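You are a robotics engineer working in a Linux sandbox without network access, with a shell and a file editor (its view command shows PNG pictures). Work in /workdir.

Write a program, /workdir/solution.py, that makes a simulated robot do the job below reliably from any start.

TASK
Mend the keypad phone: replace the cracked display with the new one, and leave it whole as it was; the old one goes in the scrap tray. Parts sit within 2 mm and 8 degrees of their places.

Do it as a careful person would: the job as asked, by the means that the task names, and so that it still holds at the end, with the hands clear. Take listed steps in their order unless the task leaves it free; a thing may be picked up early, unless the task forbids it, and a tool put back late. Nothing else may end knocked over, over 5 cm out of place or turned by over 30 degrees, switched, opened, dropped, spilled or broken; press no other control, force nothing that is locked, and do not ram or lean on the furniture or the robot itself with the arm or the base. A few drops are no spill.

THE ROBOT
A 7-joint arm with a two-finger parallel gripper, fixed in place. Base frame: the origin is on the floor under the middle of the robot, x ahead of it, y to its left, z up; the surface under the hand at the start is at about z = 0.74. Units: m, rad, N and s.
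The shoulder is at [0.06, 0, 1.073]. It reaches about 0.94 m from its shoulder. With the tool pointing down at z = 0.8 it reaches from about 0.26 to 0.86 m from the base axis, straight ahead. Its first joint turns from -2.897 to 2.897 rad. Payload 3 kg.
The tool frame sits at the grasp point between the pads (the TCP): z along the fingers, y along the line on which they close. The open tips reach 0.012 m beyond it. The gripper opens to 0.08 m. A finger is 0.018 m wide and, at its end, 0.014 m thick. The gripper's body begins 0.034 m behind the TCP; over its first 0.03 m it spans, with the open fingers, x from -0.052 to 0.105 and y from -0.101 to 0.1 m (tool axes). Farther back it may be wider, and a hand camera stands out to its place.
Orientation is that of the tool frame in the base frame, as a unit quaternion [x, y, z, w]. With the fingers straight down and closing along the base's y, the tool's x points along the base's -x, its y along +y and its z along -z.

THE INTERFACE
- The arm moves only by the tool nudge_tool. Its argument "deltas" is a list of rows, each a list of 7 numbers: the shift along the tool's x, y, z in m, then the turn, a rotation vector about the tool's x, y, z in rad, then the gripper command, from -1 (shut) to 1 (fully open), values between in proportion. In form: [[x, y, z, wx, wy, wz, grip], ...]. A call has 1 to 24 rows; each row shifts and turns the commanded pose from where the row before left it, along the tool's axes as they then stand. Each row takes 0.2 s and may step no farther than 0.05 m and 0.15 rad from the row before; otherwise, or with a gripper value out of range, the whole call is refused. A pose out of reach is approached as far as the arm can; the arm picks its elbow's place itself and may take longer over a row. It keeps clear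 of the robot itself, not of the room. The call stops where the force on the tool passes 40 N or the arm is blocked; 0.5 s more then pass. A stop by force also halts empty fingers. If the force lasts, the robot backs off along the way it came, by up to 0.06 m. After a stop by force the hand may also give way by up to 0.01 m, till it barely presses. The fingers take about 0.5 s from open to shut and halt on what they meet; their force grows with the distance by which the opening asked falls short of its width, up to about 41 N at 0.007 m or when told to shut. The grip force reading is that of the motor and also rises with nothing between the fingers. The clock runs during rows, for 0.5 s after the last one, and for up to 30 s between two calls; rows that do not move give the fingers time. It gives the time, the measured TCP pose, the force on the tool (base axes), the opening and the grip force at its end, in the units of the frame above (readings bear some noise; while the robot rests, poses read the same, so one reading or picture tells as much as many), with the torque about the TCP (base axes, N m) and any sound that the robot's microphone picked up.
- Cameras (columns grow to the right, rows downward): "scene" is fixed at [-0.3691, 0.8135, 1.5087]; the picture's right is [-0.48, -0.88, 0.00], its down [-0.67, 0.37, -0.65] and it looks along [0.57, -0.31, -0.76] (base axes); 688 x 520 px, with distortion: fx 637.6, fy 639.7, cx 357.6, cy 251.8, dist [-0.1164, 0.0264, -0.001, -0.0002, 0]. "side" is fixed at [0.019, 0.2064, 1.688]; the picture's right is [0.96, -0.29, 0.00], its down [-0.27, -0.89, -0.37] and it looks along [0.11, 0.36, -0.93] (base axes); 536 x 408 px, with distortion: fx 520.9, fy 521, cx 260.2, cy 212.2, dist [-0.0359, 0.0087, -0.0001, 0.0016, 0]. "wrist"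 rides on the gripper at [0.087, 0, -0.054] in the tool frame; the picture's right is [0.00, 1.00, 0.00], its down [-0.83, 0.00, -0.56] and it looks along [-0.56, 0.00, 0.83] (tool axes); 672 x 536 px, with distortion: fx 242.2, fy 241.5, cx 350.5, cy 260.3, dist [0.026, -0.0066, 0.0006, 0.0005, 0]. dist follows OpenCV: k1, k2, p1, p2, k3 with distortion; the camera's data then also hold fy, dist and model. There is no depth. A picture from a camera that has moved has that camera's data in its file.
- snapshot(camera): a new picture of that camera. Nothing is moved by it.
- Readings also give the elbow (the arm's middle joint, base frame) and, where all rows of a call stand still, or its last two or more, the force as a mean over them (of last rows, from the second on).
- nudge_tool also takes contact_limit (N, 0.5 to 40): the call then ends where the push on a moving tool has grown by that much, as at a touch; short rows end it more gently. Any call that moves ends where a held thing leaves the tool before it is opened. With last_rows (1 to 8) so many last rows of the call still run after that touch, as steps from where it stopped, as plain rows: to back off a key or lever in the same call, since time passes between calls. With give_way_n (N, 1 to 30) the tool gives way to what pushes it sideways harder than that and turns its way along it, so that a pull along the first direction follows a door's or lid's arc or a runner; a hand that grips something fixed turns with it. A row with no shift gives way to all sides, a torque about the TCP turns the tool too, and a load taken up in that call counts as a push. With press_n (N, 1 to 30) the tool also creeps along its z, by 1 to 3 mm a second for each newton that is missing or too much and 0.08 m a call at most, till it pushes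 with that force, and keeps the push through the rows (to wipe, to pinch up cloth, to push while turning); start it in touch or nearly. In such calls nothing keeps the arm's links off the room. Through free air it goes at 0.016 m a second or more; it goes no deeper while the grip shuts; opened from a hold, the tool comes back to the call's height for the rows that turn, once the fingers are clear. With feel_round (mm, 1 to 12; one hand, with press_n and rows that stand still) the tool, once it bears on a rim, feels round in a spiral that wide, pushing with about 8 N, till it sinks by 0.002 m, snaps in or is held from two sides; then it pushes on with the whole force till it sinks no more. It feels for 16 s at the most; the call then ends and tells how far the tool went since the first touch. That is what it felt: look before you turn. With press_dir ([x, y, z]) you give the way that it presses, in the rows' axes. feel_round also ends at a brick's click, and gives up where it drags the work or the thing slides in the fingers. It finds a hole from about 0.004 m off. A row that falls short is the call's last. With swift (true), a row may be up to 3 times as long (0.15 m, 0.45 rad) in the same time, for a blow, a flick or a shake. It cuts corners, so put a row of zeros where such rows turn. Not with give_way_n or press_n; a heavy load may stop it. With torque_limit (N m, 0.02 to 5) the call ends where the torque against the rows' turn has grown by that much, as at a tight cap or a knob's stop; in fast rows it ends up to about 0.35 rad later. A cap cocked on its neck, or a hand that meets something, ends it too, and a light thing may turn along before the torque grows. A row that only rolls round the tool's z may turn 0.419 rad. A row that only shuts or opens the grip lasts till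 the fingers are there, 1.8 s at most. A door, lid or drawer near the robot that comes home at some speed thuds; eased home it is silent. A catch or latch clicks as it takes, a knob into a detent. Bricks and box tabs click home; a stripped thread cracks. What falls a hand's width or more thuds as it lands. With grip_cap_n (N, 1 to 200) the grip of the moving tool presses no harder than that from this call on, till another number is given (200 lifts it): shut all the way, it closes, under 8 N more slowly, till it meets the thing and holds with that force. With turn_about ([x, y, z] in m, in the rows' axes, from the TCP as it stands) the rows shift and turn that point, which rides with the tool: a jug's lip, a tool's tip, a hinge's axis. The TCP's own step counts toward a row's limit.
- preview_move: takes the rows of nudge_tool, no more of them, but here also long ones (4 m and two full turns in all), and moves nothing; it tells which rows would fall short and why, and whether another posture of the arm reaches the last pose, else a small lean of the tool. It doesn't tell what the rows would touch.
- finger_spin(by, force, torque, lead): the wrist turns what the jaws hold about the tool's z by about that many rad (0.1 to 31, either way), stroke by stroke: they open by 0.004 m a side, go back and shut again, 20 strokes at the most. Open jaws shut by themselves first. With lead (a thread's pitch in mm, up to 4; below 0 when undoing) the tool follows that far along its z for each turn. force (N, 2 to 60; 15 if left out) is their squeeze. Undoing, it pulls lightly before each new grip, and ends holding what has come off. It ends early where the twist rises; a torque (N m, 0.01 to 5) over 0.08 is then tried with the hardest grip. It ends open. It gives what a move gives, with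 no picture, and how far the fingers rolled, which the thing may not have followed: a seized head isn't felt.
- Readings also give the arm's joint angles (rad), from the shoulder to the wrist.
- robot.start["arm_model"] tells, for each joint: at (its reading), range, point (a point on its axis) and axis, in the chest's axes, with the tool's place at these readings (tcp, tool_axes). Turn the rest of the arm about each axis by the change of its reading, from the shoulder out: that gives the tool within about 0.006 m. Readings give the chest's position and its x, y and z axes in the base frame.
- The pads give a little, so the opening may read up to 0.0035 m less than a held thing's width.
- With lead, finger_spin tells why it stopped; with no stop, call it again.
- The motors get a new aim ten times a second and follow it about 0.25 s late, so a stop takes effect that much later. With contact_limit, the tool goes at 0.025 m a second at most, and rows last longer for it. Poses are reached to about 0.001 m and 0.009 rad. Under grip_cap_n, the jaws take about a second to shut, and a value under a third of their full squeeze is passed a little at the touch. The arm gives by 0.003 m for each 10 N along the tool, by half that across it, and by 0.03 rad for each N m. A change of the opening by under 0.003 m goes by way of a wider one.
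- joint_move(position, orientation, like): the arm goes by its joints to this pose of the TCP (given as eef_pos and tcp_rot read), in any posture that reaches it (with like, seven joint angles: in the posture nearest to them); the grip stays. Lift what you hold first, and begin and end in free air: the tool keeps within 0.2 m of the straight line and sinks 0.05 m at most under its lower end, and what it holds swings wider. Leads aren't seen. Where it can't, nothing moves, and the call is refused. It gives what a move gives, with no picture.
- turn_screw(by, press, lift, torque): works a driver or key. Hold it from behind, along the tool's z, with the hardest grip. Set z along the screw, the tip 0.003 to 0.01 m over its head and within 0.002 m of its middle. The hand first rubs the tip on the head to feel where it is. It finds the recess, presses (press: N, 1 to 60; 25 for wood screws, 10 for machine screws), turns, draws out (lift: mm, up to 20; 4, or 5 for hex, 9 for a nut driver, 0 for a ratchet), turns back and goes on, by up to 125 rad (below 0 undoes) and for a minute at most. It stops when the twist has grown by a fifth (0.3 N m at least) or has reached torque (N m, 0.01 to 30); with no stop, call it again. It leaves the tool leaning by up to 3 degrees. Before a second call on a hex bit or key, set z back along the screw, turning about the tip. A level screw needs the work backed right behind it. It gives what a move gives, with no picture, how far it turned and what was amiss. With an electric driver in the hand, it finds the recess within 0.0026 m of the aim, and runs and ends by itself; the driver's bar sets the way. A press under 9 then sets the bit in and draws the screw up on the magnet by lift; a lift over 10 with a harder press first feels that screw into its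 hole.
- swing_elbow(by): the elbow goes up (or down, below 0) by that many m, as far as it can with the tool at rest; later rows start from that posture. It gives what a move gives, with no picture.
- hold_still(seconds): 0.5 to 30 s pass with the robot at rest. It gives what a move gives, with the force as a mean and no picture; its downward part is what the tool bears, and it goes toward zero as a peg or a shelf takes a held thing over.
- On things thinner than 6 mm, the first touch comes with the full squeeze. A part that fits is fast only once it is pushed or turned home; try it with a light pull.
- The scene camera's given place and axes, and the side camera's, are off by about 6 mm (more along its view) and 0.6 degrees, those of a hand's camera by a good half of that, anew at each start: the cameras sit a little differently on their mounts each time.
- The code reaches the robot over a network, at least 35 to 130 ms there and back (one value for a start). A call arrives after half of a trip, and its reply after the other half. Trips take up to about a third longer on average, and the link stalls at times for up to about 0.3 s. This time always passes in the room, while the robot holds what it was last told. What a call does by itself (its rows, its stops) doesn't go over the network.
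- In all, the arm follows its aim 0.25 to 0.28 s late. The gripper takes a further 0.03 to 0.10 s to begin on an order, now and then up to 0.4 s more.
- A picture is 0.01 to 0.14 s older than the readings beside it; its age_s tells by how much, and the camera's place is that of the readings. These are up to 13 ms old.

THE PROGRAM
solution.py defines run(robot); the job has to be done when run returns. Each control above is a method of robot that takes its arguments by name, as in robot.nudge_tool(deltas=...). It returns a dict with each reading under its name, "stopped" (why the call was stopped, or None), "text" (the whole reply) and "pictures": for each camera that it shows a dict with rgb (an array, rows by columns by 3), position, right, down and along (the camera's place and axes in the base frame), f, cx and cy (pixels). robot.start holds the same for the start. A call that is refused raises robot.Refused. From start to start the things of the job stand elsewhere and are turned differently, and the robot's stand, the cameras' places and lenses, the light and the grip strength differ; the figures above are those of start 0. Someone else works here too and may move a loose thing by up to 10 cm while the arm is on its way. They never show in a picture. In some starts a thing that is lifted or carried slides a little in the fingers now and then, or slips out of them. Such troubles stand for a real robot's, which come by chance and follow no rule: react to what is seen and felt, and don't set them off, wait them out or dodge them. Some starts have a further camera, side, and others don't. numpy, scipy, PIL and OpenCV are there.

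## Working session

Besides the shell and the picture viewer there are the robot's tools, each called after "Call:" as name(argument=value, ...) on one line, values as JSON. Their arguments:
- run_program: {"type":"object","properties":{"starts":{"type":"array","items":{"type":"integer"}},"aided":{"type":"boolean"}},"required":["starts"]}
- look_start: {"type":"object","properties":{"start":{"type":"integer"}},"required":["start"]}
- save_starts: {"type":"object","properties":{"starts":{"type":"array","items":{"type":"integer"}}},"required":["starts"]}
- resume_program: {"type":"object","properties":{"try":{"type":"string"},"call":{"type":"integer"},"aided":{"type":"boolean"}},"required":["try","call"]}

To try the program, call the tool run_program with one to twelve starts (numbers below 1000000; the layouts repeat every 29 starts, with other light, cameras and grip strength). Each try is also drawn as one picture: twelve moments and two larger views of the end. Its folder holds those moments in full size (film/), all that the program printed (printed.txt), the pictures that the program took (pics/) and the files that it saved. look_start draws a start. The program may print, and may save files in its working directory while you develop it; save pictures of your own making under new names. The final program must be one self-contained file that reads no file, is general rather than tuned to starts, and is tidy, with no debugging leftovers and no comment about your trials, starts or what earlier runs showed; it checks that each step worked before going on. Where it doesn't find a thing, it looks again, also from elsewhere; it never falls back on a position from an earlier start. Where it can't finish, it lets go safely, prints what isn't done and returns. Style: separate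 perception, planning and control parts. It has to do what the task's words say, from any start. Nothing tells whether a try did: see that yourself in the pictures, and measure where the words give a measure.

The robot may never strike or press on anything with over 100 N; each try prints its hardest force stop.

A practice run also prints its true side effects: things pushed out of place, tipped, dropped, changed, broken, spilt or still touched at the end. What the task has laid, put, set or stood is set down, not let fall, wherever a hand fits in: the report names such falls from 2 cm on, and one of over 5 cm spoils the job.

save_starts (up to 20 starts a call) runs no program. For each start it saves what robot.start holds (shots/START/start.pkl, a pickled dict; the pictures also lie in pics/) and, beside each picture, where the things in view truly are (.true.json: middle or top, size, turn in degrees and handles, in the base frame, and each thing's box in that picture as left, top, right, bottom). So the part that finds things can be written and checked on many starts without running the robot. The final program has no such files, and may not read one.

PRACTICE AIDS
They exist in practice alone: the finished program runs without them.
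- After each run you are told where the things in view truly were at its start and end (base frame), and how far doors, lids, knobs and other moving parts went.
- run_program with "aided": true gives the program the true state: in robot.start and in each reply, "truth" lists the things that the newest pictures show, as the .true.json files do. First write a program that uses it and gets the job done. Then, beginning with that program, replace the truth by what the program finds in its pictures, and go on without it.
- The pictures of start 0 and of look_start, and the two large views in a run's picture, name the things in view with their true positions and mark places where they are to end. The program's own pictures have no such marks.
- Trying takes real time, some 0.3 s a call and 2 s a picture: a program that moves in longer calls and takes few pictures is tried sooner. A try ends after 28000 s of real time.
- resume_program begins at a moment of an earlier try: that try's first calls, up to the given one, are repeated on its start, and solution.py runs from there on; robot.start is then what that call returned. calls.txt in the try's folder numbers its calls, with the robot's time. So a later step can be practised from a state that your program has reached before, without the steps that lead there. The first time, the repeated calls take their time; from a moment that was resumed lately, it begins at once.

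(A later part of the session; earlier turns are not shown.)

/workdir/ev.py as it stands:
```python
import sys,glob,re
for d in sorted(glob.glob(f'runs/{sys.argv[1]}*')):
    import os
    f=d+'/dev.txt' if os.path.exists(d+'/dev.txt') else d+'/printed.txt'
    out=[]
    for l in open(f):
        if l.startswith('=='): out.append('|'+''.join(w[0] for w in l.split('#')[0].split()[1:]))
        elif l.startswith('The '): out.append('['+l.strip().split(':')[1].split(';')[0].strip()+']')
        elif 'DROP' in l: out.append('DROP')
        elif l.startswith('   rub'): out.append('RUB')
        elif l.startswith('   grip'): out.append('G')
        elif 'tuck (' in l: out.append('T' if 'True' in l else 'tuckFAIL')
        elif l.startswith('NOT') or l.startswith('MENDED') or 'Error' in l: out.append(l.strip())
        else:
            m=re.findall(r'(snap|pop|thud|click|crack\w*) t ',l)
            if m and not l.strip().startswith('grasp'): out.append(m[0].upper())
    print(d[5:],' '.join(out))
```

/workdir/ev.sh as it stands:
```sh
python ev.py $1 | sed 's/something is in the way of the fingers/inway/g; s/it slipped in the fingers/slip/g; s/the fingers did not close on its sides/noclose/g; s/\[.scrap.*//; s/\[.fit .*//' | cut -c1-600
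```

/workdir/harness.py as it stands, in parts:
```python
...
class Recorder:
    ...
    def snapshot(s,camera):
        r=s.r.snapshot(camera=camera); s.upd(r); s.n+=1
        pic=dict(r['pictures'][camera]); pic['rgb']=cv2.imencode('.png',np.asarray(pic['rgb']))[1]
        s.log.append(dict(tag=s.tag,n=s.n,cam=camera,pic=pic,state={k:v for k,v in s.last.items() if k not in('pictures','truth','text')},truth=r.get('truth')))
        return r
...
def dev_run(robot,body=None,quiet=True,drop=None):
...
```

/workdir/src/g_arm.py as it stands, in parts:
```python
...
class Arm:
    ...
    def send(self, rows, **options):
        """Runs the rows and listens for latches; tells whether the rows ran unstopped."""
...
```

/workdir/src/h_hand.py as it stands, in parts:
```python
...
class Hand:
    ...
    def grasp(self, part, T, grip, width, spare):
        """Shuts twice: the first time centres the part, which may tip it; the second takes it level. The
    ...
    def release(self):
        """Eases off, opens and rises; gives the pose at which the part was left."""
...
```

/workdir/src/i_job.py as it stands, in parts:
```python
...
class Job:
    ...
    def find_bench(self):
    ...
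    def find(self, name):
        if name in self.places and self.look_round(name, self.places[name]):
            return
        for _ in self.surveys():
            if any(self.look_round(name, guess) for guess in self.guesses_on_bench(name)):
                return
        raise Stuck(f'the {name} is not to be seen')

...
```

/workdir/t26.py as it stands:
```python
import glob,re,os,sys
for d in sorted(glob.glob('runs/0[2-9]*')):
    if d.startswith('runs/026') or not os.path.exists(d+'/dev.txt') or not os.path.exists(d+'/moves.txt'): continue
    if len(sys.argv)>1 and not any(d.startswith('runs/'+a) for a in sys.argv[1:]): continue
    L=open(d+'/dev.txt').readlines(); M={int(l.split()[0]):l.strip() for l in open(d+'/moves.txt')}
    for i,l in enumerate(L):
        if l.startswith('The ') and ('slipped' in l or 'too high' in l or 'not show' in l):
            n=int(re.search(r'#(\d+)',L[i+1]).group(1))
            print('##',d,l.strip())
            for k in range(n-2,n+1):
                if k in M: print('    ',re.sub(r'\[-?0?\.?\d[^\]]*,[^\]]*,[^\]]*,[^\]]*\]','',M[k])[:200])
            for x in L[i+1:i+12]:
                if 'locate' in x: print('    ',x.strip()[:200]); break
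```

Call:
run_program(starts=[1012,1013,1014,1015,1016,1017,1018,1019,1020,1021,1022,1023], aided=true)

```text
start 1012: the program ran to its end; ended at 553 s after 329 calls; force stops 0; side effects: none; picture: runs/046_start1012/film.png
truly, at the start (base frame, m): new display middle [0.548, 0.341, 0.755], turned -23.0 degrees; keypad middle [0.42, 0.422, 0.774], turned 0.0 degrees; menu rocker middle [0.42, 0.438, 0.777], turned 0.0 degrees; display frame middle [0.42, 0.475, 0.773], turned 0.0 degrees; front cover middle [0.42, 0.45, 0.774], turned 0.0 degrees; cracked display middle [0.42, 0.471, 0.772], turned 0.0 degrees; scrap top [0.562, 0.493, 0.744], turned 161.0 degrees
truly, at the end (base frame, m): new display middle [0.42, 0.471, 0.772], turned 0.0 degrees; keypad middle [0.42, 0.422, 0.774], turned 0.0 degrees; menu rocker middle [0.42, 0.438, 0.777], turned 0.0 degrees; display frame middle [0.42, 0.475, 0.773], turned 0.0 degrees; front cover middle [0.42, 0.45, 0.774], turned 0.0 degrees; cracked display middle [0.563, 0.495, 0.746], turned 0.0 degrees; scrap top [0.562, 0.493, 0.744], turned 161.0 degrees; work rest middle [0.265, 0.435, 0.75], turned 0.0 degrees; display rest middle [0.548, 0.341, 0.746], turned -26.0 degrees; scrap tray middle [0.562, 0.493, 0.751], turned 161.0 degrees; thumb nut middle [0.107, 0.379, 0.752], turned 180.0 degrees; thumb nut middle [0.107, 0.432, 0.752], turned 180.0 degrees; keypad phone leaflet middle [0.416, 0.691, 0.873], turned 0.0 degrees; thumb nut middle [0.107, 0.484, 0.752], turned 180.0 degrees; thumb nut middle [0.107, 0.537, 0.752], turned 180.0 degrees; nylon washer middle [0.062, 0.397, 0.755], turned 0.0 degrees
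MENDED
calls 329 pics 66 sim 552.5 real 643

start 1013: the program ran to its end; ended at 659 s after 378 calls; force stops 0; side effects: none; picture: runs/046_start1013/film.png
truly, at the start (base frame, m): new display middle [0.541, 0.404, 0.755], turned -8.0 degrees; keypad middle [0.42, 0.472, 0.774], turned 0.0 degrees; menu rocker middle [0.42, 0.488, 0.777], turned 0.0 degrees; display frame middle [0.42, 0.525, 0.773], turned 0.0 degrees; front cover middle [0.42, 0.5, 0.774], turned 0.0 degrees; cracked display middle [0.42, 0.521, 0.772], turned 0.0 degrees; scrap top [0.561, 0.532, 0.744], turned -167.0 degrees
truly, at the end (base frame, m): new display middle [0.42, 0.521, 0.772], turned 0.0 degrees; keypad middle [0.42, 0.472, 0.774], turned 0.0 degrees; menu rocker middle [0.421, 0.488, 0.777], turned 0.0 degrees; display frame middle [0.42, 0.525, 0.773], turned 0.0 degrees; front cover middle [0.42, 0.5, 0.774], turned 0.0 degrees; cracked display middle [0.561, 0.533, 0.746], turned 0.0 degrees; scrap top [0.561, 0.532, 0.744], turned -167.0 degrees; work rest middle [0.265, 0.485, 0.75], turned 0.0 degrees; display rest middle [0.541, 0.404, 0.746], turned -11.0 degrees; scrap tray middle [0.561, 0.532, 0.751], turned -167.0 degrees; thumb nut middle [0.107, 0.429, 0.752], turned 180.0 degrees; keypad phone leaflet middle [0.401, 0.738, 0.873], turned 2.0 degrees; thumb nut middle [0.107, 0.482, 0.752], turned 180.0 degrees; thumb nut middle [0.107, 0.534, 0.752], turned 180.0 degrees; thumb nut middle [0.107, 0.587, 0.752], turned 180.0 degrees; nylon washer middle [0.062, 0.447, 0.755], turned 0.0 degrees
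MENDED
calls 378 pics 77 sim 659.1 real 747

start 1014: the program ran to its end; ended at 554 s after 322 calls; force stops 0; side effects: none; picture: runs/046_start1014/film.png
truly, at the start (base frame, m): new display middle [0.614, 0.251, 0.755], turned -41.0 degrees; keypad middle [0.56, 0.391, 0.774], turned -45.0 degrees; menu rocker middle [0.571, 0.402, 0.777], turned -45.0 degrees; display frame middle [0.597, 0.428, 0.773], turned -45.0 degrees; front cover middle [0.58, 0.41, 0.774], turned -45.0 degrees; cracked display middle [0.595, 0.425, 0.772], turned -45.0 degrees; scrap top [0.728, 0.339, 0.744], turned -45.0 degrees; nylon washer middle [0.243, 0.579, 0.755], turned -45.0 degrees; corner block middle [0.197, 0.623, 0.753], turned -45.0 degrees; thumb nut middle [0.308, 0.581, 0.752], turned 135.0 degrees; nylon washer middle [0.289, 0.626, 0.755], turned -45.0 degrees; corner block middle [0.245, 0.668, 0.753], turned 45.0 degrees; thumb nut middle [0.345, 0.618, 0.752], turned 135.0 degrees; fittings board middle [0.304, 0.658, 0.746], turned -45.0 degrees; nylon washer middle [0.336, 0.672, 0.755], turned -45.0 degrees; work rest middle [0.46, 0.509, 0.75], turned -45.0 degrees
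truly, at the end (base frame, m): new display middle [0.594, 0.425, 0.772], turned -45.0 degrees; keypad middle [0.56, 0.39, 0.774], turned -45.0 degrees; menu rocker middle [0.571, 0.401, 0.777], turned -45.0 degrees; display frame middle [0.597, 0.428, 0.773], turned -45.0 degrees; front cover middle [0.58, 0.41, 0.774], turned -45.0 degrees; cracked display middle [0.729, 0.341, 0.746], turned -45.0 degrees; scrap top [0.728, 0.339, 0.744], turned -45.0 degrees; work rest middle [0.46, 0.509, 0.75], turned -45.0 degrees; display rest middle [0.614, 0.251, 0.746], turned -44.0 degrees; scrap tray middle [0.728, 0.339, 0.751], turned -45.0 degrees; thumb nut middle [0.308, 0.581, 0.752], turned 135.0 degrees; thumb nut middle [0.345, 0.618, 0.752], turned 135.0 degrees; keypad phone leaflet middle [0.713, 0.619, 0.873], turned -44.0 degrees; thumb nut middle [0.383, 0.656, 0.752], turned 135.0 degrees; thumb nut middle [0.42, 0.693, 0.752], turned 135.0 degrees; nylon washer middle [0.289, 0.626, 0.755], turned -45.0 degrees
MENDED
calls 322 pics 66 sim 554.1 real 655

start 1015: the program ran to its end; ended at 496 s after 308 calls; force stops 0; side effects: none; picture: runs/046_start1015/film.png
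truly, at the start (base frame, m): new display middle [0.197, 0.468, 0.755], turned 8.0 degrees; keypad middle [0.12, 0.572, 0.774], turned 0.0 degrees; menu rocker middle [0.12, 0.588, 0.777], turned 0.0 degrees; display frame middle [0.12, 0.625, 0.773], turned 0.0 degrees; front cover middle [0.12, 0.6, 0.774], turned 0.0 degrees; cracked display middle [0.12, 0.621, 0.772], turned 0.0 degrees; scrap top [0.237, 0.643, 0.744], turned -46.0 degrees; display rest middle [0.197, 0.468, 0.746], turned 5.0 degrees; scrap tray middle [0.237, 0.643, 0.751], turned -46.0 degrees; work rest middle [-0.035, 0.585, 0.75], turned 0.0 degrees
truly, at the end (base frame, m): new display middle [0.12, 0.621, 0.772], turned 0.0 degrees; keypad middle [0.121, 0.572, 0.774], turned 0.0 degrees; menu rocker middle [0.12, 0.588, 0.777], turned 0.0 degrees; display frame middle [0.12, 0.625, 0.773], turned 0.0 degrees; front cover middle [0.12, 0.6, 0.774], turned 0.0 degrees; cracked display middle [0.236, 0.644, 0.746], turned 0.0 degrees; scrap top [0.237, 0.643, 0.744], turned -46.0 degrees; work rest middle [-0.035, 0.585, 0.75], turned 0.0 degrees; display rest middle [0.197, 0.468, 0.746], turned 5.0 degrees; scrap tray middle [0.237, 0.643, 0.751], turned -46.0 degrees; thumb nut middle [-0.193, 0.529, 0.752], turned 180.0 degrees; thumb nut middle [-0.193, 0.582, 0.752], turned 180.0 degrees; keypad phone leaflet middle [0.117, 0.846, 0.873], turned -1.0 degrees; thumb nut middle [-0.193, 0.634, 0.752], turned 180.0 degrees; nylon washer middle [-0.238, 0.547, 0.755], turned 0.0 degrees; thumb nut middle [-0.193, 0.687, 0.752], turned 180.0 degrees
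MENDED
calls 308 pics 64 sim 495.7 real 616

start 1016: the program ran to its end; ended at 472 s after 288 calls; force stops 0; side effects: none; picture: runs/046_start1016/film.png
truly, at the start (base frame, m): new display middle [0.32, -0.545, 0.755], turned -98.0 degrees; keypad middle [0.422, -0.42, 0.774], turned -90.0 degrees; menu rocker middle [0.438, -0.42, 0.777], turned -90.0 degrees; display frame middle [0.475, -0.42, 0.773], turned -90.0 degrees; front cover middle [0.45, -0.42, 0.774], turned -90.0 degrees; cracked display middle [0.471, -0.42, 0.772], turned -90.0 degrees; scrap top [0.505, -0.575, 0.744], turned -90.0 degrees; display rest middle [0.32, -0.545, 0.746], turned -101.0 degrees; scrap tray middle [0.505, -0.575, 0.751], turned -90.0 degrees; work rest middle [0.435, -0.265, 0.75], turned -90.0 degrees
truly, at the end (base frame, m): new display middle [0.471, -0.42, 0.772], turned -90.0 degrees; keypad middle [0.422, -0.42, 0.774], turned -90.0 degrees; menu rocker middle [0.438, -0.421, 0.777], turned -90.0 degrees; display frame middle [0.475, -0.42, 0.773], turned -90.0 degrees; front cover middle [0.45, -0.42, 0.774], turned -90.0 degrees; cracked display middle [0.504, -0.577, 0.746], turned -90.0 degrees; scrap top [0.505, -0.575, 0.744], turned -90.0 degrees; work rest middle [0.435, -0.265, 0.75], turned -90.0 degrees; display rest middle [0.32, -0.545, 0.746], turned -101.0 degrees; scrap tray middle [0.505, -0.575, 0.751], turned -90.0 degrees; thumb nut middle [0.379, -0.107, 0.752], turned 90.0 degrees; thumb nut middle [0.432, -0.107, 0.752], turned 90.0 degrees; thumb nut middle [0.484, -0.107, 0.752], turned 90.0 degrees; keypad phone leaflet middle [0.7, -0.433, 0.873], turned -90.0 degrees; thumb nut middle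 [0.537, -0.107, 0.752], turned 90.0 degrees; nylon washer middle [0.397, -0.062, 0.755], turned -90.0 degrees
MENDED
calls 288 pics 64 sim 472.4 real 573

start 1017: the program ran to its end; ended at 548 s after 350 calls; force stops 0; side effects: none; picture: runs/046_start1017/film.png
truly, at the start (base frame, m): new display middle [0.457, 0.488, 0.755], turned -6.0 degrees; keypad middle [0.27, 0.522, 0.774], turned 0.0 degrees; menu rocker middle [0.27, 0.538, 0.777], turned 0.0 degrees; display frame middle [0.27, 0.575, 0.773], turned 0.0 degrees; front cover middle [0.27, 0.55, 0.774], turned 0.0 degrees; cracked display middle [0.27, 0.571, 0.772], turned 0.0 degrees; scrap top [0.425, 0.605, 0.744], turned 0.0 degrees; display rest middle [0.457, 0.488, 0.746], turned -9.0 degrees; scrap tray middle [0.425, 0.605, 0.751], turned 0.0 degrees
truly, at the end (base frame, m): new display middle [0.27, 0.571, 0.772], turned 0.0 degrees; keypad middle [0.27, 0.522, 0.774], turned 0.0 degrees; menu rocker middle [0.27, 0.537, 0.777], turned 0.0 degrees; display frame middle [0.27, 0.575, 0.773], turned 0.0 degrees; front cover middle [0.27, 0.55, 0.774], turned 0.0 degrees; cracked display middle [0.424, 0.608, 0.746], turned 0.0 degrees; scrap top [0.425, 0.605, 0.744], turned 0.0 degrees; work rest middle [0.115, 0.535, 0.75], turned 0.0 degrees; display rest middle [0.457, 0.488, 0.746], turned -9.0 degrees; scrap tray middle [0.425, 0.605, 0.751], turned 0.0 degrees; thumb nut middle [-0.043, 0.479, 0.752], turned 180.0 degrees; thumb nut middle [-0.043, 0.532, 0.752], turned 180.0 degrees; keypad phone leaflet middle [0.306, 0.792, 0.873], turned 2.0 degrees; thumb nut middle [-0.043, 0.584, 0.752], turned 180.0 degrees; thumb nut middle [-0.043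, 0.637, 0.752], turned 180.0 degrees; nylon washer middle [-0.088, 0.497, 0.755], turned 0.0 degrees
MENDED
calls 350 pics 64 sim 548.2 real 625

start 1018: the program ran to its end; ended at 498 s after 295 calls; force stops 0; side effects: none; picture: runs/046_start1018/film.png
truly, at the start (base frame, m): new display middle [0.656, 0.428, 0.755], turned 33.0 degrees; keypad middle [0.47, 0.472, 0.774], turned 0.0 degrees; menu rocker middle [0.47, 0.488, 0.777], turned 0.0 degrees; display frame middle [0.47, 0.525, 0.773], turned 0.0 degrees; front cover middle [0.47, 0.5, 0.774], turned 0.0 degrees; cracked display middle [0.47, 0.521, 0.772], turned 0.0 degrees; scrap top [0.587, 0.567, 0.744], turned 173.0 degrees; corner block middle [0.052, 0.446, 0.753], turned 90.0 degrees; corner block middle [0.052, 0.514, 0.753], turned 180.0 degrees; nylon washer middle [0.112, 0.447, 0.755], turned 0.0 degrees; corner block middle [0.049, 0.38, 0.753], turned 0.0 degrees; nylon washer middle [0.112, 0.513, 0.755], turned 0.0 degrees; fittings board middle [0.1, 0.48, 0.746], turned 0.0 degrees; nylon washer middle [0.112, 0.381, 0.755], turned 0.0 degrees; corner block middle [0.049, 0.58, 0.753], turned -90.0 degrees; thumb nut middle [0.157, 0.482, 0.752], turned 180.0 degrees
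truly, at the end (base frame, m): new display middle [0.47, 0.521, 0.772], turned 0.0 degrees; keypad middle [0.47, 0.472, 0.774], turned 0.0 degrees; menu rocker middle [0.471, 0.488, 0.777], turned 0.0 degrees; display frame middle [0.47, 0.525, 0.773], turned 0.0 degrees; front cover middle [0.47, 0.5, 0.774], turned 0.0 degrees; cracked display middle [0.587, 0.567, 0.746], turned 0.0 degrees; scrap top [0.587, 0.567, 0.744], turned 173.0 degrees; work rest middle [0.315, 0.485, 0.75], turned 0.0 degrees; scrap tray middle [0.587, 0.567, 0.751], turned 173.0 degrees; display rest middle [0.656, 0.428, 0.746], turned 30.0 degrees; thumb nut middle [0.157, 0.429, 0.752], turned 180.0 degrees; keypad phone leaflet middle [0.475, 0.737, 0.873], turned -1.0 degrees; thumb nut middle [0.157, 0.482, 0.752], turned 180.0 degrees; thumb nut middle [0.157, 0.534, 0.752], turned 180.0 degrees; thumb nut middle [0.157, 0.587, 0.752], turned 180.0 degrees; nylon washer middle [0.112, 0.447, 0.755], turned 0.0 degrees
MENDED
calls 295 pics 64 sim 498.0 real 603

start 1019: the program ran to its end; ended at 525 s after 302 calls; force stops 0; side effects: none; picture: runs/046_start1019/film.png
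truly, at the start (base frame, m): new display middle [0.69, 0.336, 0.755], turned 24.0 degrees; keypad middle [0.57, 0.422, 0.774], turned 0.0 degrees; menu rocker middle [0.57, 0.438, 0.777], turned 0.0 degrees; display frame middle [0.57, 0.474, 0.773], turned 0.0 degrees; front cover middle [0.57, 0.45, 0.774], turned 0.0 degrees; cracked display middle [0.57, 0.471, 0.772], turned 0.0 degrees; scrap top [0.694, 0.488, 0.744], turned 114.0 degrees; corner block middle [0.152, 0.464, 0.753], turned 180.0 degrees; nylon washer middle [0.212, 0.463, 0.755], turned 0.0 degrees; corner block middle [0.152, 0.395, 0.753], turned 90.0 degrees; corner block middle [0.149, 0.53, 0.753], turned -90.0 degrees; nylon washer middle [0.212, 0.397, 0.755], turned 0.0 degrees; nylon washer middle [0.212, 0.529, 0.755], turned 0.0 degrees; fittings board middle [0.2, 0.43, 0.746], turned 0.0 degrees; thumb nut middle [0.257, 0.484, 0.752], turned 180.0 degrees; thumb nut middle [0.257, 0.431, 0.752], turned 180.0 degrees
truly, at the end (base frame, m): new display middle [0.57, 0.471, 0.772], turned 0.0 degrees; keypad middle [0.57, 0.422, 0.774], turned 0.0 degrees; menu rocker middle [0.57, 0.437, 0.777], turned 0.0 degrees; display frame middle [0.57, 0.474, 0.773], turned 0.0 degrees; front cover middle [0.57, 0.45, 0.774], turned 0.0 degrees; cracked display middle [0.683, 0.48, 0.746], turned -90.0 degrees; scrap top [0.694, 0.488, 0.744], turned 114.0 degrees; work rest middle [0.415, 0.435, 0.75], turned 0.0 degrees; display rest middle [0.69, 0.336, 0.746], turned 21.0 degrees; scrap tray middle [0.694, 0.488, 0.751], turned 114.0 degrees; thumb nut middle [0.257, 0.379, 0.752], turned 180.0 degrees; keypad phone leaflet middle [0.539, 0.689, 0.873], turned -3.0 degrees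; thumb nut middle [0.257, 0.431, 0.752], turned 180.0 degrees; thumb nut middle [0.257, 0.484, 0.752], turned 180.0 degrees; thumb nut middle [0.257, 0.537, 0.752], turned 180.0 degrees; nylon washer middle [0.212, 0.397, 0.755], turned 0.0 degrees
MENDED
calls 302 pics 66 sim 525.2 real 624

start 1020: the program ran to its end; ended at 518 s after 299 calls; force stops 0; side effects: none; picture: runs/046_start1020/film.png
truly, at the start (base frame, m): new display middle [0.702, 0.386, 0.755], turned 19.0 degrees; keypad middle [0.57, 0.422, 0.774], turned 0.0 degrees; menu rocker middle [0.57, 0.438, 0.777], turned 0.0 degrees; front cover middle [0.57, 0.45, 0.774], turned 0.0 degrees; cracked display middle [0.57, 0.471, 0.772], turned 0.0 degrees; scrap top [0.725, 0.505, 0.744], turned 0.0 degrees; thumb nut middle [0.257, 0.379, 0.752], turned 180.0 degrees; thumb nut middle [0.257, 0.431, 0.752], turned 180.0 degrees; nylon washer middle [0.212, 0.397, 0.755], turned 0.0 degrees; nylon washer middle [0.212, 0.331, 0.755], turned 0.0 degrees; nylon washer middle [0.212, 0.463, 0.755], turned 0.0 degrees; thumb nut middle [0.257, 0.484, 0.752], turned 180.0 degrees; fittings board middle [0.2, 0.43, 0.746], turned 0.0 degrees; corner block middle [0.152, 0.395, 0.753], turned 90.0 degrees; corner block middle [0.149, 0.329, 0.753], turned 0.0 degrees; corner block middle [0.152, 0.464, 0.753], turned 180.0 degrees
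truly, at the end (base frame, m): new display middle [0.57, 0.471, 0.772], turned 0.0 degrees; keypad middle [0.571, 0.422, 0.774], turned 0.0 degrees; menu rocker middle [0.571, 0.437, 0.777], turned 0.0 degrees; display frame middle [0.57, 0.474, 0.773], turned 0.0 degrees; front cover middle [0.57, 0.45, 0.774], turned 0.0 degrees; cracked display middle [0.718, 0.499, 0.746], turned 127.0 degrees; scrap top [0.725, 0.505, 0.744], turned 0.0 degrees; work rest middle [0.415, 0.435, 0.75], turned 0.0 degrees; display rest middle [0.702, 0.386, 0.746], turned 16.0 degrees; scrap tray middle [0.725, 0.505, 0.751], turned 0.0 degrees; thumb nut middle [0.257, 0.379, 0.752], turned 180.0 degrees; thumb nut middle [0.257, 0.431, 0.752], turned 180.0 degrees; keypad phone leaflet middle [0.559, 0.695, 0.873], turned 1.0 degrees; thumb nut middle [0.257, 0.484, 0.752], turned 180.0 degrees; thumb nut middle [0.257, 0.537, 0.752], turned 180.0 degrees; nylon washer middle [0.212, 0.397, 0.755], turned 0.0 degrees
MENDED
calls 299 pics 64 sim 518.5 real 629

start 1021: the program ran to its end; ended at 523 s after 317 calls; force stops 0; side effects: none; picture: runs/046_start1021/film.png
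truly, at the start (base frame, m): new display middle [0.666, 0.347, 0.755], turned 26.0 degrees; keypad middle [0.57, 0.422, 0.774], turned 0.0 degrees; menu rocker middle [0.57, 0.438, 0.777], turned 0.0 degrees; display frame middle [0.57, 0.474, 0.773], turned 0.0 degrees; front cover middle [0.57, 0.45, 0.774], turned 0.0 degrees; cracked display middle [0.57, 0.471, 0.772], turned 0.0 degrees; scrap top [0.725, 0.505, 0.744], turned 0.0 degrees; thumb nut middle [0.257, 0.379, 0.752], turned 180.0 degrees; work rest middle [0.415, 0.435, 0.75], turned 0.0 degrees; thumb nut middle [0.257, 0.431, 0.752], turned 180.0 degrees; nylon washer middle [0.212, 0.331, 0.755], turned 0.0 degrees; nylon washer middle [0.212, 0.397, 0.755], turned 0.0 degrees; thumb nut middle [0.257, 0.484, 0.752], turned 180.0 degrees; nylon washer middle [0.212, 0.463, 0.755], turned 0.0 degrees; fittings board middle [0.2, 0.43, 0.746], turned 0.0 degrees; thumb nut middle [0.257, 0.537, 0.752], turned 180.0 degrees
truly, at the end (base frame, m): new display middle [0.57, 0.47, 0.772], turned 0.0 degrees; keypad middle [0.57, 0.422, 0.774], turned 0.0 degrees; menu rocker middle [0.57, 0.437, 0.777], turned 0.0 degrees; display frame middle [0.57, 0.474, 0.773], turned 0.0 degrees; front cover middle [0.57, 0.45, 0.774], turned 0.0 degrees; cracked display middle [0.717, 0.499, 0.746], turned 127.0 degrees; scrap top [0.725, 0.505, 0.744], turned 0.0 degrees; work rest middle [0.415, 0.435, 0.75], turned 0.0 degrees; display rest middle [0.666, 0.347, 0.746], turned 23.0 degrees; scrap tray middle [0.725, 0.505, 0.751], turned 0.0 degrees; thumb nut middle [0.257, 0.379, 0.752], turned 180.0 degrees; thumb nut middle [0.257, 0.431, 0.752], turned 180.0 degrees; keypad phone leaflet middle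 [0.556, 0.693, 0.873], turned -1.0 degrees; thumb nut middle [0.257, 0.484, 0.752], turned 180.0 degrees; thumb nut middle [0.257, 0.537, 0.752], turned 180.0 degrees; nylon washer middle [0.212, 0.397, 0.755], turned 0.0 degrees
MENDED
calls 317 pics 64 sim 523.1 real 606

start 1022: the program ran to its end; ended at 495 s after 297 calls; force stops 0; side effects: none; picture: runs/046_start1022/film.png
truly, at the start (base frame, m): new display middle [0.664, 0.336, 0.755], turned -5.0 degrees; keypad middle [0.52, 0.422, 0.774], turned 0.0 degrees; menu rocker middle [0.52, 0.438, 0.777], turned 0.0 degrees; display frame middle [0.52, 0.474, 0.773], turned 0.0 degrees; front cover middle [0.52, 0.45, 0.774], turned 0.0 degrees; cracked display middle [0.52, 0.471, 0.772], turned 0.0 degrees; scrap top [0.675, 0.505, 0.744], turned 0.0 degrees; nylon washer middle [0.162, 0.331, 0.755], turned 0.0 degrees; thumb nut middle [0.207, 0.379, 0.752], turned 180.0 degrees; nylon washer middle [0.162, 0.397, 0.755], turned 0.0 degrees; work rest middle [0.365, 0.435, 0.75], turned 0.0 degrees; corner block middle [0.099, 0.329, 0.753], turned 0.0 degrees; thumb nut middle [0.207, 0.432, 0.752], turned 180.0 degrees
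truly, at the end (base frame, m): new display middle [0.52, 0.471, 0.772], turned 0.0 degrees; keypad middle [0.52, 0.422, 0.774], turned 0.0 degrees; menu rocker middle [0.52, 0.437, 0.777], turned 0.0 degrees; display frame middle [0.52, 0.474, 0.773], turned 0.0 degrees; front cover middle [0.52, 0.45, 0.774], turned 0.0 degrees; cracked display middle [0.67, 0.499, 0.746], turned 0.0 degrees; scrap top [0.675, 0.505, 0.744], turned 0.0 degrees; work rest middle [0.365, 0.435, 0.75], turned 0.0 degrees; display rest middle [0.664, 0.336, 0.746], turned -8.0 degrees; scrap tray middle [0.675, 0.505, 0.751], turned 0.0 degrees; thumb nut middle [0.207, 0.379, 0.752], turned 180.0 degrees; thumb nut middle [0.207, 0.432, 0.752], turned 180.0 degrees; keypad phone leaflet middle [0.51, 0.689, 0.873], turned 1.0 degrees; thumb nut middle [0.207, 0.484, 0.752], turned 180.0 degrees; thumb nut middle [0.207, 0.537, 0.752], turned 180.0 degrees; nylon washer middle [0.162, 0.397, 0.755], turned 0.0 degrees
MENDED
calls 297 pics 64 sim 495.3 real 595

start 1023: the program ran to its end; ended at 574 s after 349 calls; force stops 0; side effects: none; picture: runs/046_start1023/film.png
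truly, at the start (base frame, m): new display middle [0.665, 0.418, 0.755], turned 13.0 degrees; keypad middle [0.52, 0.472, 0.774], turned 0.0 degrees; menu rocker middle [0.52, 0.488, 0.777], turned 0.0 degrees; display frame middle [0.52, 0.524, 0.773], turned 0.0 degrees; front cover middle [0.52, 0.5, 0.774], turned 0.0 degrees; cracked display middle [0.52, 0.521, 0.772], turned 0.0 degrees; scrap top [0.675, 0.555, 0.744], turned 0.0 degrees; nylon washer middle [0.162, 0.513, 0.755], turned 0.0 degrees; thumb nut middle [0.207, 0.534, 0.752], turned 180.0 degrees; nylon washer middle [0.162, 0.579, 0.755], turned 0.0 degrees; thumb nut middle [0.207, 0.482, 0.752], turned 180.0 degrees; corner block middle [0.102, 0.514, 0.753], turned 180.0 degrees; nylon washer middle [0.162, 0.447, 0.755], turned 0.0 degrees; thumb nut middle [0.207, 0.587, 0.752], turned 180.0 degrees; corner block middle [0.099, 0.58, 0.753], turned -90.0 degrees; fittings board middle [0.15, 0.48, 0.746], turned 0.0 degrees
truly, at the end (base frame, m): new display middle [0.52, 0.521, 0.772], turned 0.0 degrees; keypad middle [0.52, 0.472, 0.774], turned 0.0 degrees; menu rocker middle [0.52, 0.488, 0.777], turned 0.0 degrees; display frame middle [0.52, 0.524, 0.773], turned 0.0 degrees; front cover middle [0.52, 0.5, 0.774], turned 0.0 degrees; cracked display middle [0.666, 0.546, 0.746], turned 132.0 degrees; scrap top [0.675, 0.555, 0.744], turned 0.0 degrees; work rest middle [0.365, 0.485, 0.75], turned 0.0 degrees; display rest middle [0.665, 0.418, 0.746], turned 10.0 degrees; scrap tray middle [0.675, 0.555, 0.751], turned 0.0 degrees; thumb nut middle [0.207, 0.429, 0.752], turned 180.0 degrees; thumb nut middle [0.207, 0.482, 0.752], turned 180.0 degrees; keypad phone leaflet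 middle [0.482, 0.743, 0.873], turned -1.0 degrees; thumb nut middle [0.207, 0.534, 0.752], turned 180.0 degrees; thumb nut middle [0.207, 0.587, 0.752], turned 180.0 degrees; nylon washer middle [0.162, 0.447, 0.755], turned 0.0 degrees
MENDED
calls 349 pics 68 sim 573.6 real 676
```

```bash
cd /workdir; sh ev.sh 046
```

```text
046_start1012 |sc POP |sc |sk |sk |sf POP |sf |sod |sod |ind |ind |if SNAP |if |is |ik |ik |ir RUB |mf |ic SNAP |ic |mc |ir MENDED
046_start1013 |sc POP |sc |sk |sk |sf POP |sf |sod |sod |ind [slip] |rnd |ind [inway] |rnd |ind [inway] |rnd |ind [inway] |rnd |ind G |ind |ind |if SNAP |if |is |ik |ik |ir |mf |ic SNAP |ic |mc |ir MENDED
046_start1014 |sc POP |sc |sk |sk |sf POP |sf |sod |sod |ind |ind |if SNAP |if |is RUB |ik |ik |ir |mf |ic SNAP |ic |mc |ir MENDED
046_start1015 |sc POP |sc |sk |sk |sf POP |sf |sod |sod |ind |ind |if SNAP |if |is |ik |ik |ir |mf |ic SNAP |ic |mc |ir MENDED
046_start1016 |sc POP |sc |sk |sk |sf POP |sf |sod |sod |ind |ind |if SNAP |if |is |ik |ik |ir |mf |ic SNAP |ic |mc |ir MENDED
046_start1017 |sc POP |sc |sk |sk |sf POP |sf |sod |sod |ind |ind |if SNAP |if |is |ik |ik |ir |mf |ic SNAP |ic |mc |ir MENDED
046_start1018 |sc POP |sc |sk |sk |sf POP |sf |sod |sod |ind |ind |if SNAP |if |is |ik |ik |ir |mf |ic SNAP |ic |mc |ir MENDED
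046_start1019 |sc POP SNAP POP |sc |sk |sk |sf POP |sf |sod |sod |ind |ind |if SNAP |if |is RUB |ik |ik |ir |mf |ic SNAP |ic |mc |ir MENDED
046_start1020 |sc POP |sc |sk |sk |sf POP |sf |sod |sod |ind |ind |if SNAP |if |is |ik |ik |ir |mf |ic SNAP |ic |mc |ir MENDED
046_start1021 |sc POP |sc |sk |sk |sf POP |sf |sod |sod |ind |ind |if SNAP |if |is |ik |ik |ir |mf |ic SNAP |ic |mc |ir MENDED
046_start1022 |sc POP |sc |sk |sk |sf POP |sf |sod |sod |ind |ind |if SNAP |if |is |ik |ik |ir |mf |ic SNAP |ic |mc |ir MENDED
046_start1023 |sc POP |sc |sk |sk |sf POP |sf |sod |sod |ind |ind |if SNAP POP |if |is |ik |ik |ir |mf SNAP |is |mf |ic SNAP |ic |mc |ir RUB MENDED
```

```bash
cd /workdir; awk '/== install new display/{p=1} /== install frame/{p=0} p' runs/046_start1013/dev.txt | grep -v slide | cut -c1-200 | head -50; python t26.py 046
cat > solution.py <<'E'
import sys
sys.path.insert(0,'/workdir')
from harness import *
def body(job):
    job.find_bench(); job.find('cover'); part=PARTS['cover']; T=job.places['cover']; A=job.arm; R=job.robot
    job.hand.grasp(part,T,T@part.grip,part.width,0)
    up=[np.array([0,0,-0.001,0,0,0.])]*4; dn=[-u for u in up]; z=[np.zeros(6)]*2
    for rows in (up+z+dn+z, up+z+dn+z+up+z, dn+z+up+z+dn+z):
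        A.send(rows); print('HEARD',repr(A.reading.get('heard')),A.force,[l for l in A.reading['text'].split('\n') if 'hear' in l])
    r=R.snapshot(camera='wrist'); print('SNAPKEYS',list(r),r['text'][:300])
    job.hand.release()
def run(robot): dev_run(robot,body)
E
```

```text
== install new display #150 t=264.3 pic 34
   locate display vs guess [-0.15  0.17 -0.02  0.35  0.17  0.1 ] m 1.00 s 1.00 [541.37 403.83 757.    -8.09   0.18]
      truth new display ([0.541, 0.404, 0.755], -8.0, 0, [0.753, 0.757])
   grasp #164 miss [ 0.7   0.26  0.15  0.08 -0.09  0.01] [541.  403.1 767. ] F [0.07, 0.14, 0.12] op 0.0352 16.6   t 291.2
   held display vs prior [-0.2  -0.08  0.01 -0.11 -0.38 -0.13] m 0.92 op 0.0352 room 0.36
      #168 11  [483.3 460.1 799.6] F [-0.1, 0.3, 1.2] op 0.0158 0.0 stopped in row 7: the held thing left the tool; the commanded pose is now the measured one  t 296.8
The new display: it slipped in the fingers; trying again.
== recover new display #168 t=296.8 pic 37
== install new display #173 t=303.0 pic 37
   locate display vs guess [ 4.09 -5.31 -3.1  -2.14  2.75  5.69] m 0.18 s 1.00 [488.48 453.78 771.04   0.94   3.48]
      truth new display ([0.494, 0.45, 0.742], -7.0, 0, [0.74, 0.744])
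   candidates display [(0.9, [561, 533, 748], 0, 0), (0.87, [494, 450, 744], -7, 0), (0.63, [555, 523, 758], 89, 1)]
   locate display vs guess [ 0.02 -0.21  0.2  -0.07 -0.05  0.  ] m 0.89 s 1.00 [494.38 449.57 743.96  -6.83   0.25]
      truth new display ([0.494, 0.45, 0.742], -7.0, 0, [0.74, 0.744])
The new display: something is in the way of the fingers; trying again.
== recover new display #184 t=328.6 pic 41
== install new display #186 t=331.5 pic 41
   locate display vs guess [ 0.01  0.18 -0.12  0.01  0.17  0.02] m 0.90 s 1.00 [494.42 449.75 743.84  -6.81   0.28]
      truth new display ([0.494, 0.45, 0.742], -7.0, 0, [0.74, 0.744])
The new display: something is in the way of the fingers; trying again.
== recover new display #193 t=344.9 pic 43
== install new display #195 t=348.0 pic 43
   locate display vs guess [ 0.05 -0.2   0.51 -0.31  0.11  0.02] m 0.87 s 1.00 [494.46 449.56 744.35  -6.79   0.22]
      truth new display ([0.494, 0.45, 0.742], -7.0, 0, [0.74, 0.744])
The new display: something is in the way of the fingers; trying again.
== recover new display #202 t=363.0 pic 45
== install new display #204 t=366.1 pic 45
   locate display vs guess [-0.12  0.09  0.04  0.03 -0.16 -0.07] m 0.86 s 1.00 [494.34 449.66 744.39  -6.86   0.06]
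      truth new display ([0.494, 0.45, 0.742], -7.0, 0, [0.74, 0.744])
   grip 0.042 part [491.78 428.42 739.95   0.     0.    -6.88] tool [494.35 449.77 753.9    0.     0.    83.12]
   grasp #219 miss [ 0.9   0.36  0.4  -0.13 -0.22 -0.11] [495.2 449.3 753.5] F [0.13, 0.02, 0.03] op 0.0412 18.6   t 392.9
   lay [223.93 477.88 752.82   0.34   0.     0.34] miss [-0.71  0.74  0.    0.34  0.   -0.3 ] #226
== install new display #226 t=408.0 pic 47
   locate display vs guess [-0.   -0.25  0.07 -0.    0.1  -0.01] m 1.00 s 1.00 [223.81 499.12 757.09   0.34   0.1 ]
      truth new display ([0.224, 0.499, 0.755], 0.0, 0, [0.753, 0.757])
   grasp #246 miss [-0.21 -0.    0.35 -0.08 -0.08  0.01] [223.8 499.3 766.8] F [0.07, -0.22, 0.06] op 0.0352 18.5   t 440.5
   held display vs prior [-0.26  1.08  0.02  0.31 -1.13  0.1 ] m 0.87 op 0.0352 room -0.12
   held display vs prior [-0.04 -0.02  0.01  0.01 -0.11 -0.03] m 0.76 op 0.0352 room -0.17
   tuck 1 True #258
== install new display #261 t=467.0 pic 51
   locate display vs phone [ 0.05 -0.42  0.44 -0.14 -0.15 -0.08] m 0.94 s 1.00 
      truth new display ([0.42, 0.521, 0.772], 0.0, 0, [0.77, 0.774])
## runs/046_start1013 The new display: it slipped in the fingers; trying again.
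     166 install new display 4 d [-0. -0. -4.]  [541.5 404.2 777.3]  [0.1, -0.24, -0.19] 0.0352
     168 install new display 11 d [-106.7  129.8  -21.2]  [483.3 460.1 799.6]  [-0.1, 0.3, 1.2] 0.0158 stopped in row 7: the held thing left the tool; the commande
     locate display vs guess [ 4.09 -5.31 -3.1  -2.14  2.75  5.69] m 0.18 s 1.00 [488.48 453.78 771.04   0.94   3.48]
```

Call:
run_program(starts=[1006], aided=true)

```text
start 1006: the program ran to its end; ended at 71 s after 35 calls; force stops 0; side effects: none; picture: runs/047_start1006/film.png
truly, at the start (base frame, m): new display middle [0.61, 0.418, 0.755], turned 6.0 degrees; keypad middle [0.47, 0.522, 0.774], turned 0.0 degrees; menu rocker middle [0.47, 0.538, 0.777], turned 0.0 degrees; display frame middle [0.47, 0.575, 0.773], turned 0.0 degrees; front cover middle [0.47, 0.55, 0.774], turned 0.0 degrees; cracked display middle [0.47, 0.571, 0.772], turned 0.0 degrees; scrap top [0.625, 0.605, 0.744], turned 0.0 degrees
truly, at the end (base frame, m): new display middle [0.61, 0.418, 0.755], turned 6.0 degrees; keypad middle [0.47, 0.522, 0.774], turned 0.0 degrees; menu rocker middle [0.47, 0.538, 0.777], turned 0.0 degrees; display frame middle [0.47, 0.575, 0.773], turned 0.0 degrees; front cover middle [0.47, 0.55, 0.774], turned 0.0 degrees; cracked display middle [0.47, 0.571, 0.772], turned 0.0 degrees; scrap top [0.625, 0.605, 0.744], turned 0.0 degrees; work rest middle [0.315, 0.535, 0.75], turned 0.0 degrees; scrap tray middle [0.625, 0.605, 0.751], turned 0.0 degrees; display rest middle [0.61, 0.418, 0.746], turned 3.0 degrees; keypad phone leaflet middle [0.452, 0.798, 0.873], turned 1.0 degrees; thumb nut middle [0.157, 0.584, 0.752], turned 180.0 degrees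; thumb nut middle [0.157, 0.532, 0.752], turned 180.0 degrees; thumb nut middle [0.157, 0.637, 0.752], turned 180.0 degrees; thumb nut middle [0.157, 0.479, 0.752], turned 180.0 degrees; nylon washer middle [0.112, 0.563, 0.755], turned 0.0 degrees
TypeError: instrument.<locals>.<lambda>() takes 4 positional arguments but 5 were given
calls 35 pics 13 sim 70.7 real 87
```

```bash
cd /workdir; grep -A3 "HEARD\|SNAPKEYS" runs/047_start1006/dev.txt | cut -c1-400
```

```text
(no output)
```

```bash
cd /workdir; sed -i 's/part.width,0)/part.width,spare=0)/' solution.py; cat solution.py
```

```text
import sys
sys.path.insert(0,'/workdir')
from harness import *
def body(job):
    job.find_bench(); job.find('cover'); part=PARTS['cover']; T=job.places['cover']; A=job.arm; R=job.robot
    job.hand.grasp(part,T,T@part.grip,part.width,spare=0)
    up=[np.array([0,0,-0.001,0,0,0.])]*4; dn=[-u for u in up]; z=[np.zeros(6)]*2
    for rows in (up+z+dn+z, up+z+dn+z+up+z, dn+z+up+z+dn+z):
        A.send(rows); print('HEARD',repr(A.reading.get('heard')),A.force,[l for l in A.reading['text'].split('\n') if 'hear' in l])
    r=R.snapshot(camera='wrist'); print('SNAPKEYS',list(r),r['text'][:300])
    job.hand.release()
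def run(robot): dev_run(robot,body)
```

Call:
run_program(starts=[1006], aided=true)

```text
start 1006: the program ran to its end; ended at 114 s after 62 calls; force stops 0; side effects: none; picture: runs/048_start1006/film.png
truly, at the start (base frame, m): new display middle [0.61, 0.418, 0.755], turned 6.0 degrees; keypad middle [0.47, 0.522, 0.774], turned 0.0 degrees; menu rocker middle [0.47, 0.538, 0.777], turned 0.0 degrees; display frame middle [0.47, 0.575, 0.773], turned 0.0 degrees; front cover middle [0.47, 0.55, 0.774], turned 0.0 degrees; cracked display middle [0.47, 0.571, 0.772], turned 0.0 degrees; scrap top [0.625, 0.605, 0.744], turned 0.0 degrees
truly, at the end (base frame, m): new display middle [0.61, 0.418, 0.755], turned 6.0 degrees; keypad middle [0.47, 0.522, 0.774], turned 0.0 degrees; menu rocker middle [0.47, 0.538, 0.777], turned 0.0 degrees; display frame middle [0.47, 0.575, 0.773], turned 0.0 degrees; front cover middle [0.47, 0.55, 0.775], turned 0.0 degrees; cracked display middle [0.47, 0.571, 0.772], turned 0.0 degrees; scrap top [0.625, 0.605, 0.744], turned 0.0 degrees; work rest middle [0.315, 0.535, 0.75], turned 0.0 degrees; display rest middle [0.61, 0.418, 0.746], turned 3.0 degrees; scrap tray middle [0.625, 0.605, 0.751], turned 0.0 degrees; thumb nut middle [0.157, 0.479, 0.752], turned 180.0 degrees; thumb nut middle [0.157, 0.532, 0.752], turned 180.0 degrees; keypad phone leaflet middle [0.452, 0.798, 0.873], turned 1.0 degrees; thumb nut middle [0.157, 0.584, 0.752], turned 180.0 degrees; thumb nut middle [0.157, 0.637, 0.752], turned 180.0 degrees; nylon washer middle [0.112, 0.497, 0.755], turned 0.0 degrees
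MENDED UNSCRAPPED
calls 62 pics 14 sim 113.5 real 109
```

```bash
cd /workdir; d=$(ls -d runs/0*_start1006 | tail -1); echo $d; grep -A3 "HEARD\|SNAPKEYS" $d/dev.txt | cut -c1-400
```

```text
runs/048_start1006
HEARD None [ 1.62 -2.35  0.63] []
      #56 18  [469.8 549.7 787.4] F [0.1, 0.07, -0.02] op 0.0495 31.0  pop t 103.7
HEARD 'pop' [ 0.1   0.07 -0.02] ['heard: pop']
HEARD None [0.03 0.   2.43] []
SNAPKEYS ['stopped', 'text', 'taken', 'truth', 'pictures'] taken
MENDED UNSCRAPPED
calls 62 pics 14 sim 113.5 real 109
```

```bash
cd /workdir; n=$(grep -n "snap$" runs/046_start1023/moves.txt | head -1 | cut -d: -f1); sed -n "$((n-2)),$((n+7))p" runs/046_start1023/moves.txt | sed -E 's/\[-?0?\.?[0-9][^]]*,[^]]*,[^]]*,[^]]*\]//' | cut -c1-190; awk '/== install frame/{p=1} /== install keypad/{p=0} p' runs/046_start1023/dev.txt | cut -c1-170 | head -24
echo; for f in runs/046*/moves.txt; do grep "snap$" $f | grep "install" | awk '{printf "%s/%s ", $3,$4}'; done; echo; for f in runs/046*/dev.txt; do awk '/== install cover/{p=1} p' $f | grep "locate cover vs phone" | tail -1 | cut -c1-100; done
```

```text
210 install frame 11 d [2.2 3.7 0.2] {'press_n': 2.5} [520.2 522.2 784.1]  [0.0, 0.32, 3.04] 0.0386  
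211 install frame 11 d [0.7 0.8 0. ] {'press_n': 2.5} [519.3 521.2 783.7]  [2.33, 1.95, 1.73] 0.0386  
212 install frame 11 d [-1.3 -1.2  0. ] {'press_n': 12} [520.4 522.8 782.2]  [-2.33, -2.59, 11.61] 0.0386  snap
213 install frame 6 d [0. 0. 0.] {'press_n': 2} [520.2 522.6 782.2]  [0.23, 0.05, 2.94] 0.0386  pop
214 install frame 3 d [0. 0. 0.]  [520.2 522.5 782.2]  [-0.02, -0.07, 0.37] 0.0456  
215 install frame 3 d [ -0.    0.  -28.7]  [518.5 522.6 810.9]  [0.0, 0.4, 0.1] 0.0456  
216 install frame 7 d [-10.7  -4.   -5. ]  [526.2 532.2 815.8]  [0.39, -0.16, -0.28] 0.0456  
218 install frame 12 d [ 0.4 11.   0.5]  [515.3 532.4 814.9]  [-0.08, 0.05, -0.12] 0.0456  
220 install_rider speaker 12 d [-31.6 -12.4  -0.3]  [525.9 564.5 815.6]  [0.06, 0.04, -0.12] 0.0456  
222 install_rider speaker 12 d [ 0.1 10.9  0.1]  [515.6 565.7 814.1]  [-0.15, -0.35, 0.08] 0.0456  
== install frame #187 t=322.4 pic 40
   locate frame vs guess [-0.07 -0.23  0.29 -0.31  0.05  0.09] m 1.00 s 1.00 [365.68 386.85 749.99   0.07   1.32]
   locate frame vs guess [-0.    1.18  0.06 -0.3  -0.06 -0.04] m 0.84 s 1.00 [ 365.68  390.09  749.99 -179.98    1.03]
      truth display frame ([0.366, 0.393, 0.748], 0.0, 0, [0.745, 0.75])
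   locate speaker vs guess [ 0.07 -0.03  0.78  2.96 -0.06 -0.18] m 1.00 s 1.00 [365.71 416.31 751.65  -0.11   1.64]
      truth ear speaker ([0.366, 0.417, 0.749], 0.0, 0, [0.747, 0.751])
   grasp #199 miss [-1.75 -0.15  1.05  0.08  0.08  0.03] [365.8 391.1 757.6] F [-0.11, 0.19, -0.15] op 0.0386 19.2   t 346.1
   held frame vs prior [ 0.04  0.89 -0.01  0.   -0.12 -0.25] m 0.90 op 0.0386 room 0.47
   held frame vs prior [ 0.09 -0.07  0.01 -0.05  0.09  0.29] m 0.97 op 0.0386 room 0.49
      slide [-0.33 -0.45  1.54 -1.99  1.59  0.08] F [0.   0.32 3.04]
      slide [-0.85 -1.    1.1   0.03 -0.11  0.08] F [2.33 1.95 1.73]
      #212 11 {'press_n': 12} [520.4 522.8 782.2] F [-2.33, -2.59, 11.61] op 0.0386 19.3  snap t 368.2
      slide [ 0.23  0.58 -0.4  -0.05 -0.03  0.08] F [-2.33 -2.59 11.61]
   tuck 1 True #212
      #213 6 {'press_n': 2} [520.2 522.6 782.2] F [0.23, 0.05, 2.94] op 0.0386 19.4  pop t 370.0
== install frame #215 t=372.5 pic 44
   locate frame vs phone [-0.09 -0.4   0.49 -0.65 -0.32 -0.01] m 0.96 s 1.00 
      truth display frame ([0.52, 0.525, 0.773], 0.0, 0, [0.77, 0.775])
== install_rider speaker #219 t=377.5 pic 46
   locate speaker vs phone [ 0.01 -0.    0.09 -0.71 -0.04 -0.02] m 1.00 s 1.00 
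      truth ear speaker ([0.52, 0.549, 0.774], 0.0, 0, [0.772, 0.776])

frame/11 cover/9 frame/11 cover/9 frame/11 cover/9 frame/11 cover/9 frame/11 cover/9 frame/11 cover/9 frame/11 cover/9 frame/11 cover/9 frame/11 cover/9 frame/11 cover/9 frame/11 cover/8 frame/11 cover/9 
   locate cover vs phone [ 0.06  0.05  0.4   0.15  0.03 -0.01] m 0.91 s 0.99 
   locate cover vs phone [-0.07 -0.02 -0.01  0.35 -0.22 -0.02] m 0.92 s 0.99 
   locate cover vs phone [-0.29  0.26  0.05  0.25 -0.09 -0.14] m 0.91 s 0.99 
   locate cover vs phone [ 0.12  0.16  0.07  0.27 -0.25 -0.02] m 0.93 s 0.99 
   locate cover vs phone [-0.34  0.18  0.1   0.23  0.25  0.01] m 0.95 s 0.99 
   locate cover vs phone [ 0.08  0.18  0.01  0.25 -0.12 -0.1 ] m 0.96 s 0.98 
   locate cover vs phone [-0.01  0.15 -0.03  0.28 -0.02 -0.09] m 0.91 s 0.99 
   locate cover vs phone [-0.09  0.17 -0.16  0.29 -0.32 -0.15] m 0.87 s 0.99 
   locate cover vs phone [-0.05  0.09  0.1   0.27 -0.44 -0.01] m 0.90 s 0.99 
   locate cover vs phone [-0.06  0.16  0.13  0.36 -0.11 -0.08] m 0.92 s 0.99 
   locate cover vs phone [-0.06  0.2   0.06  0.23  0.06 -0.07] m 0.94 s 0.99 
   locate cover vs phone [ 0.02  0.29 -0.05  0.21  0.01  0.  ] m 0.95 s 0.99 
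```

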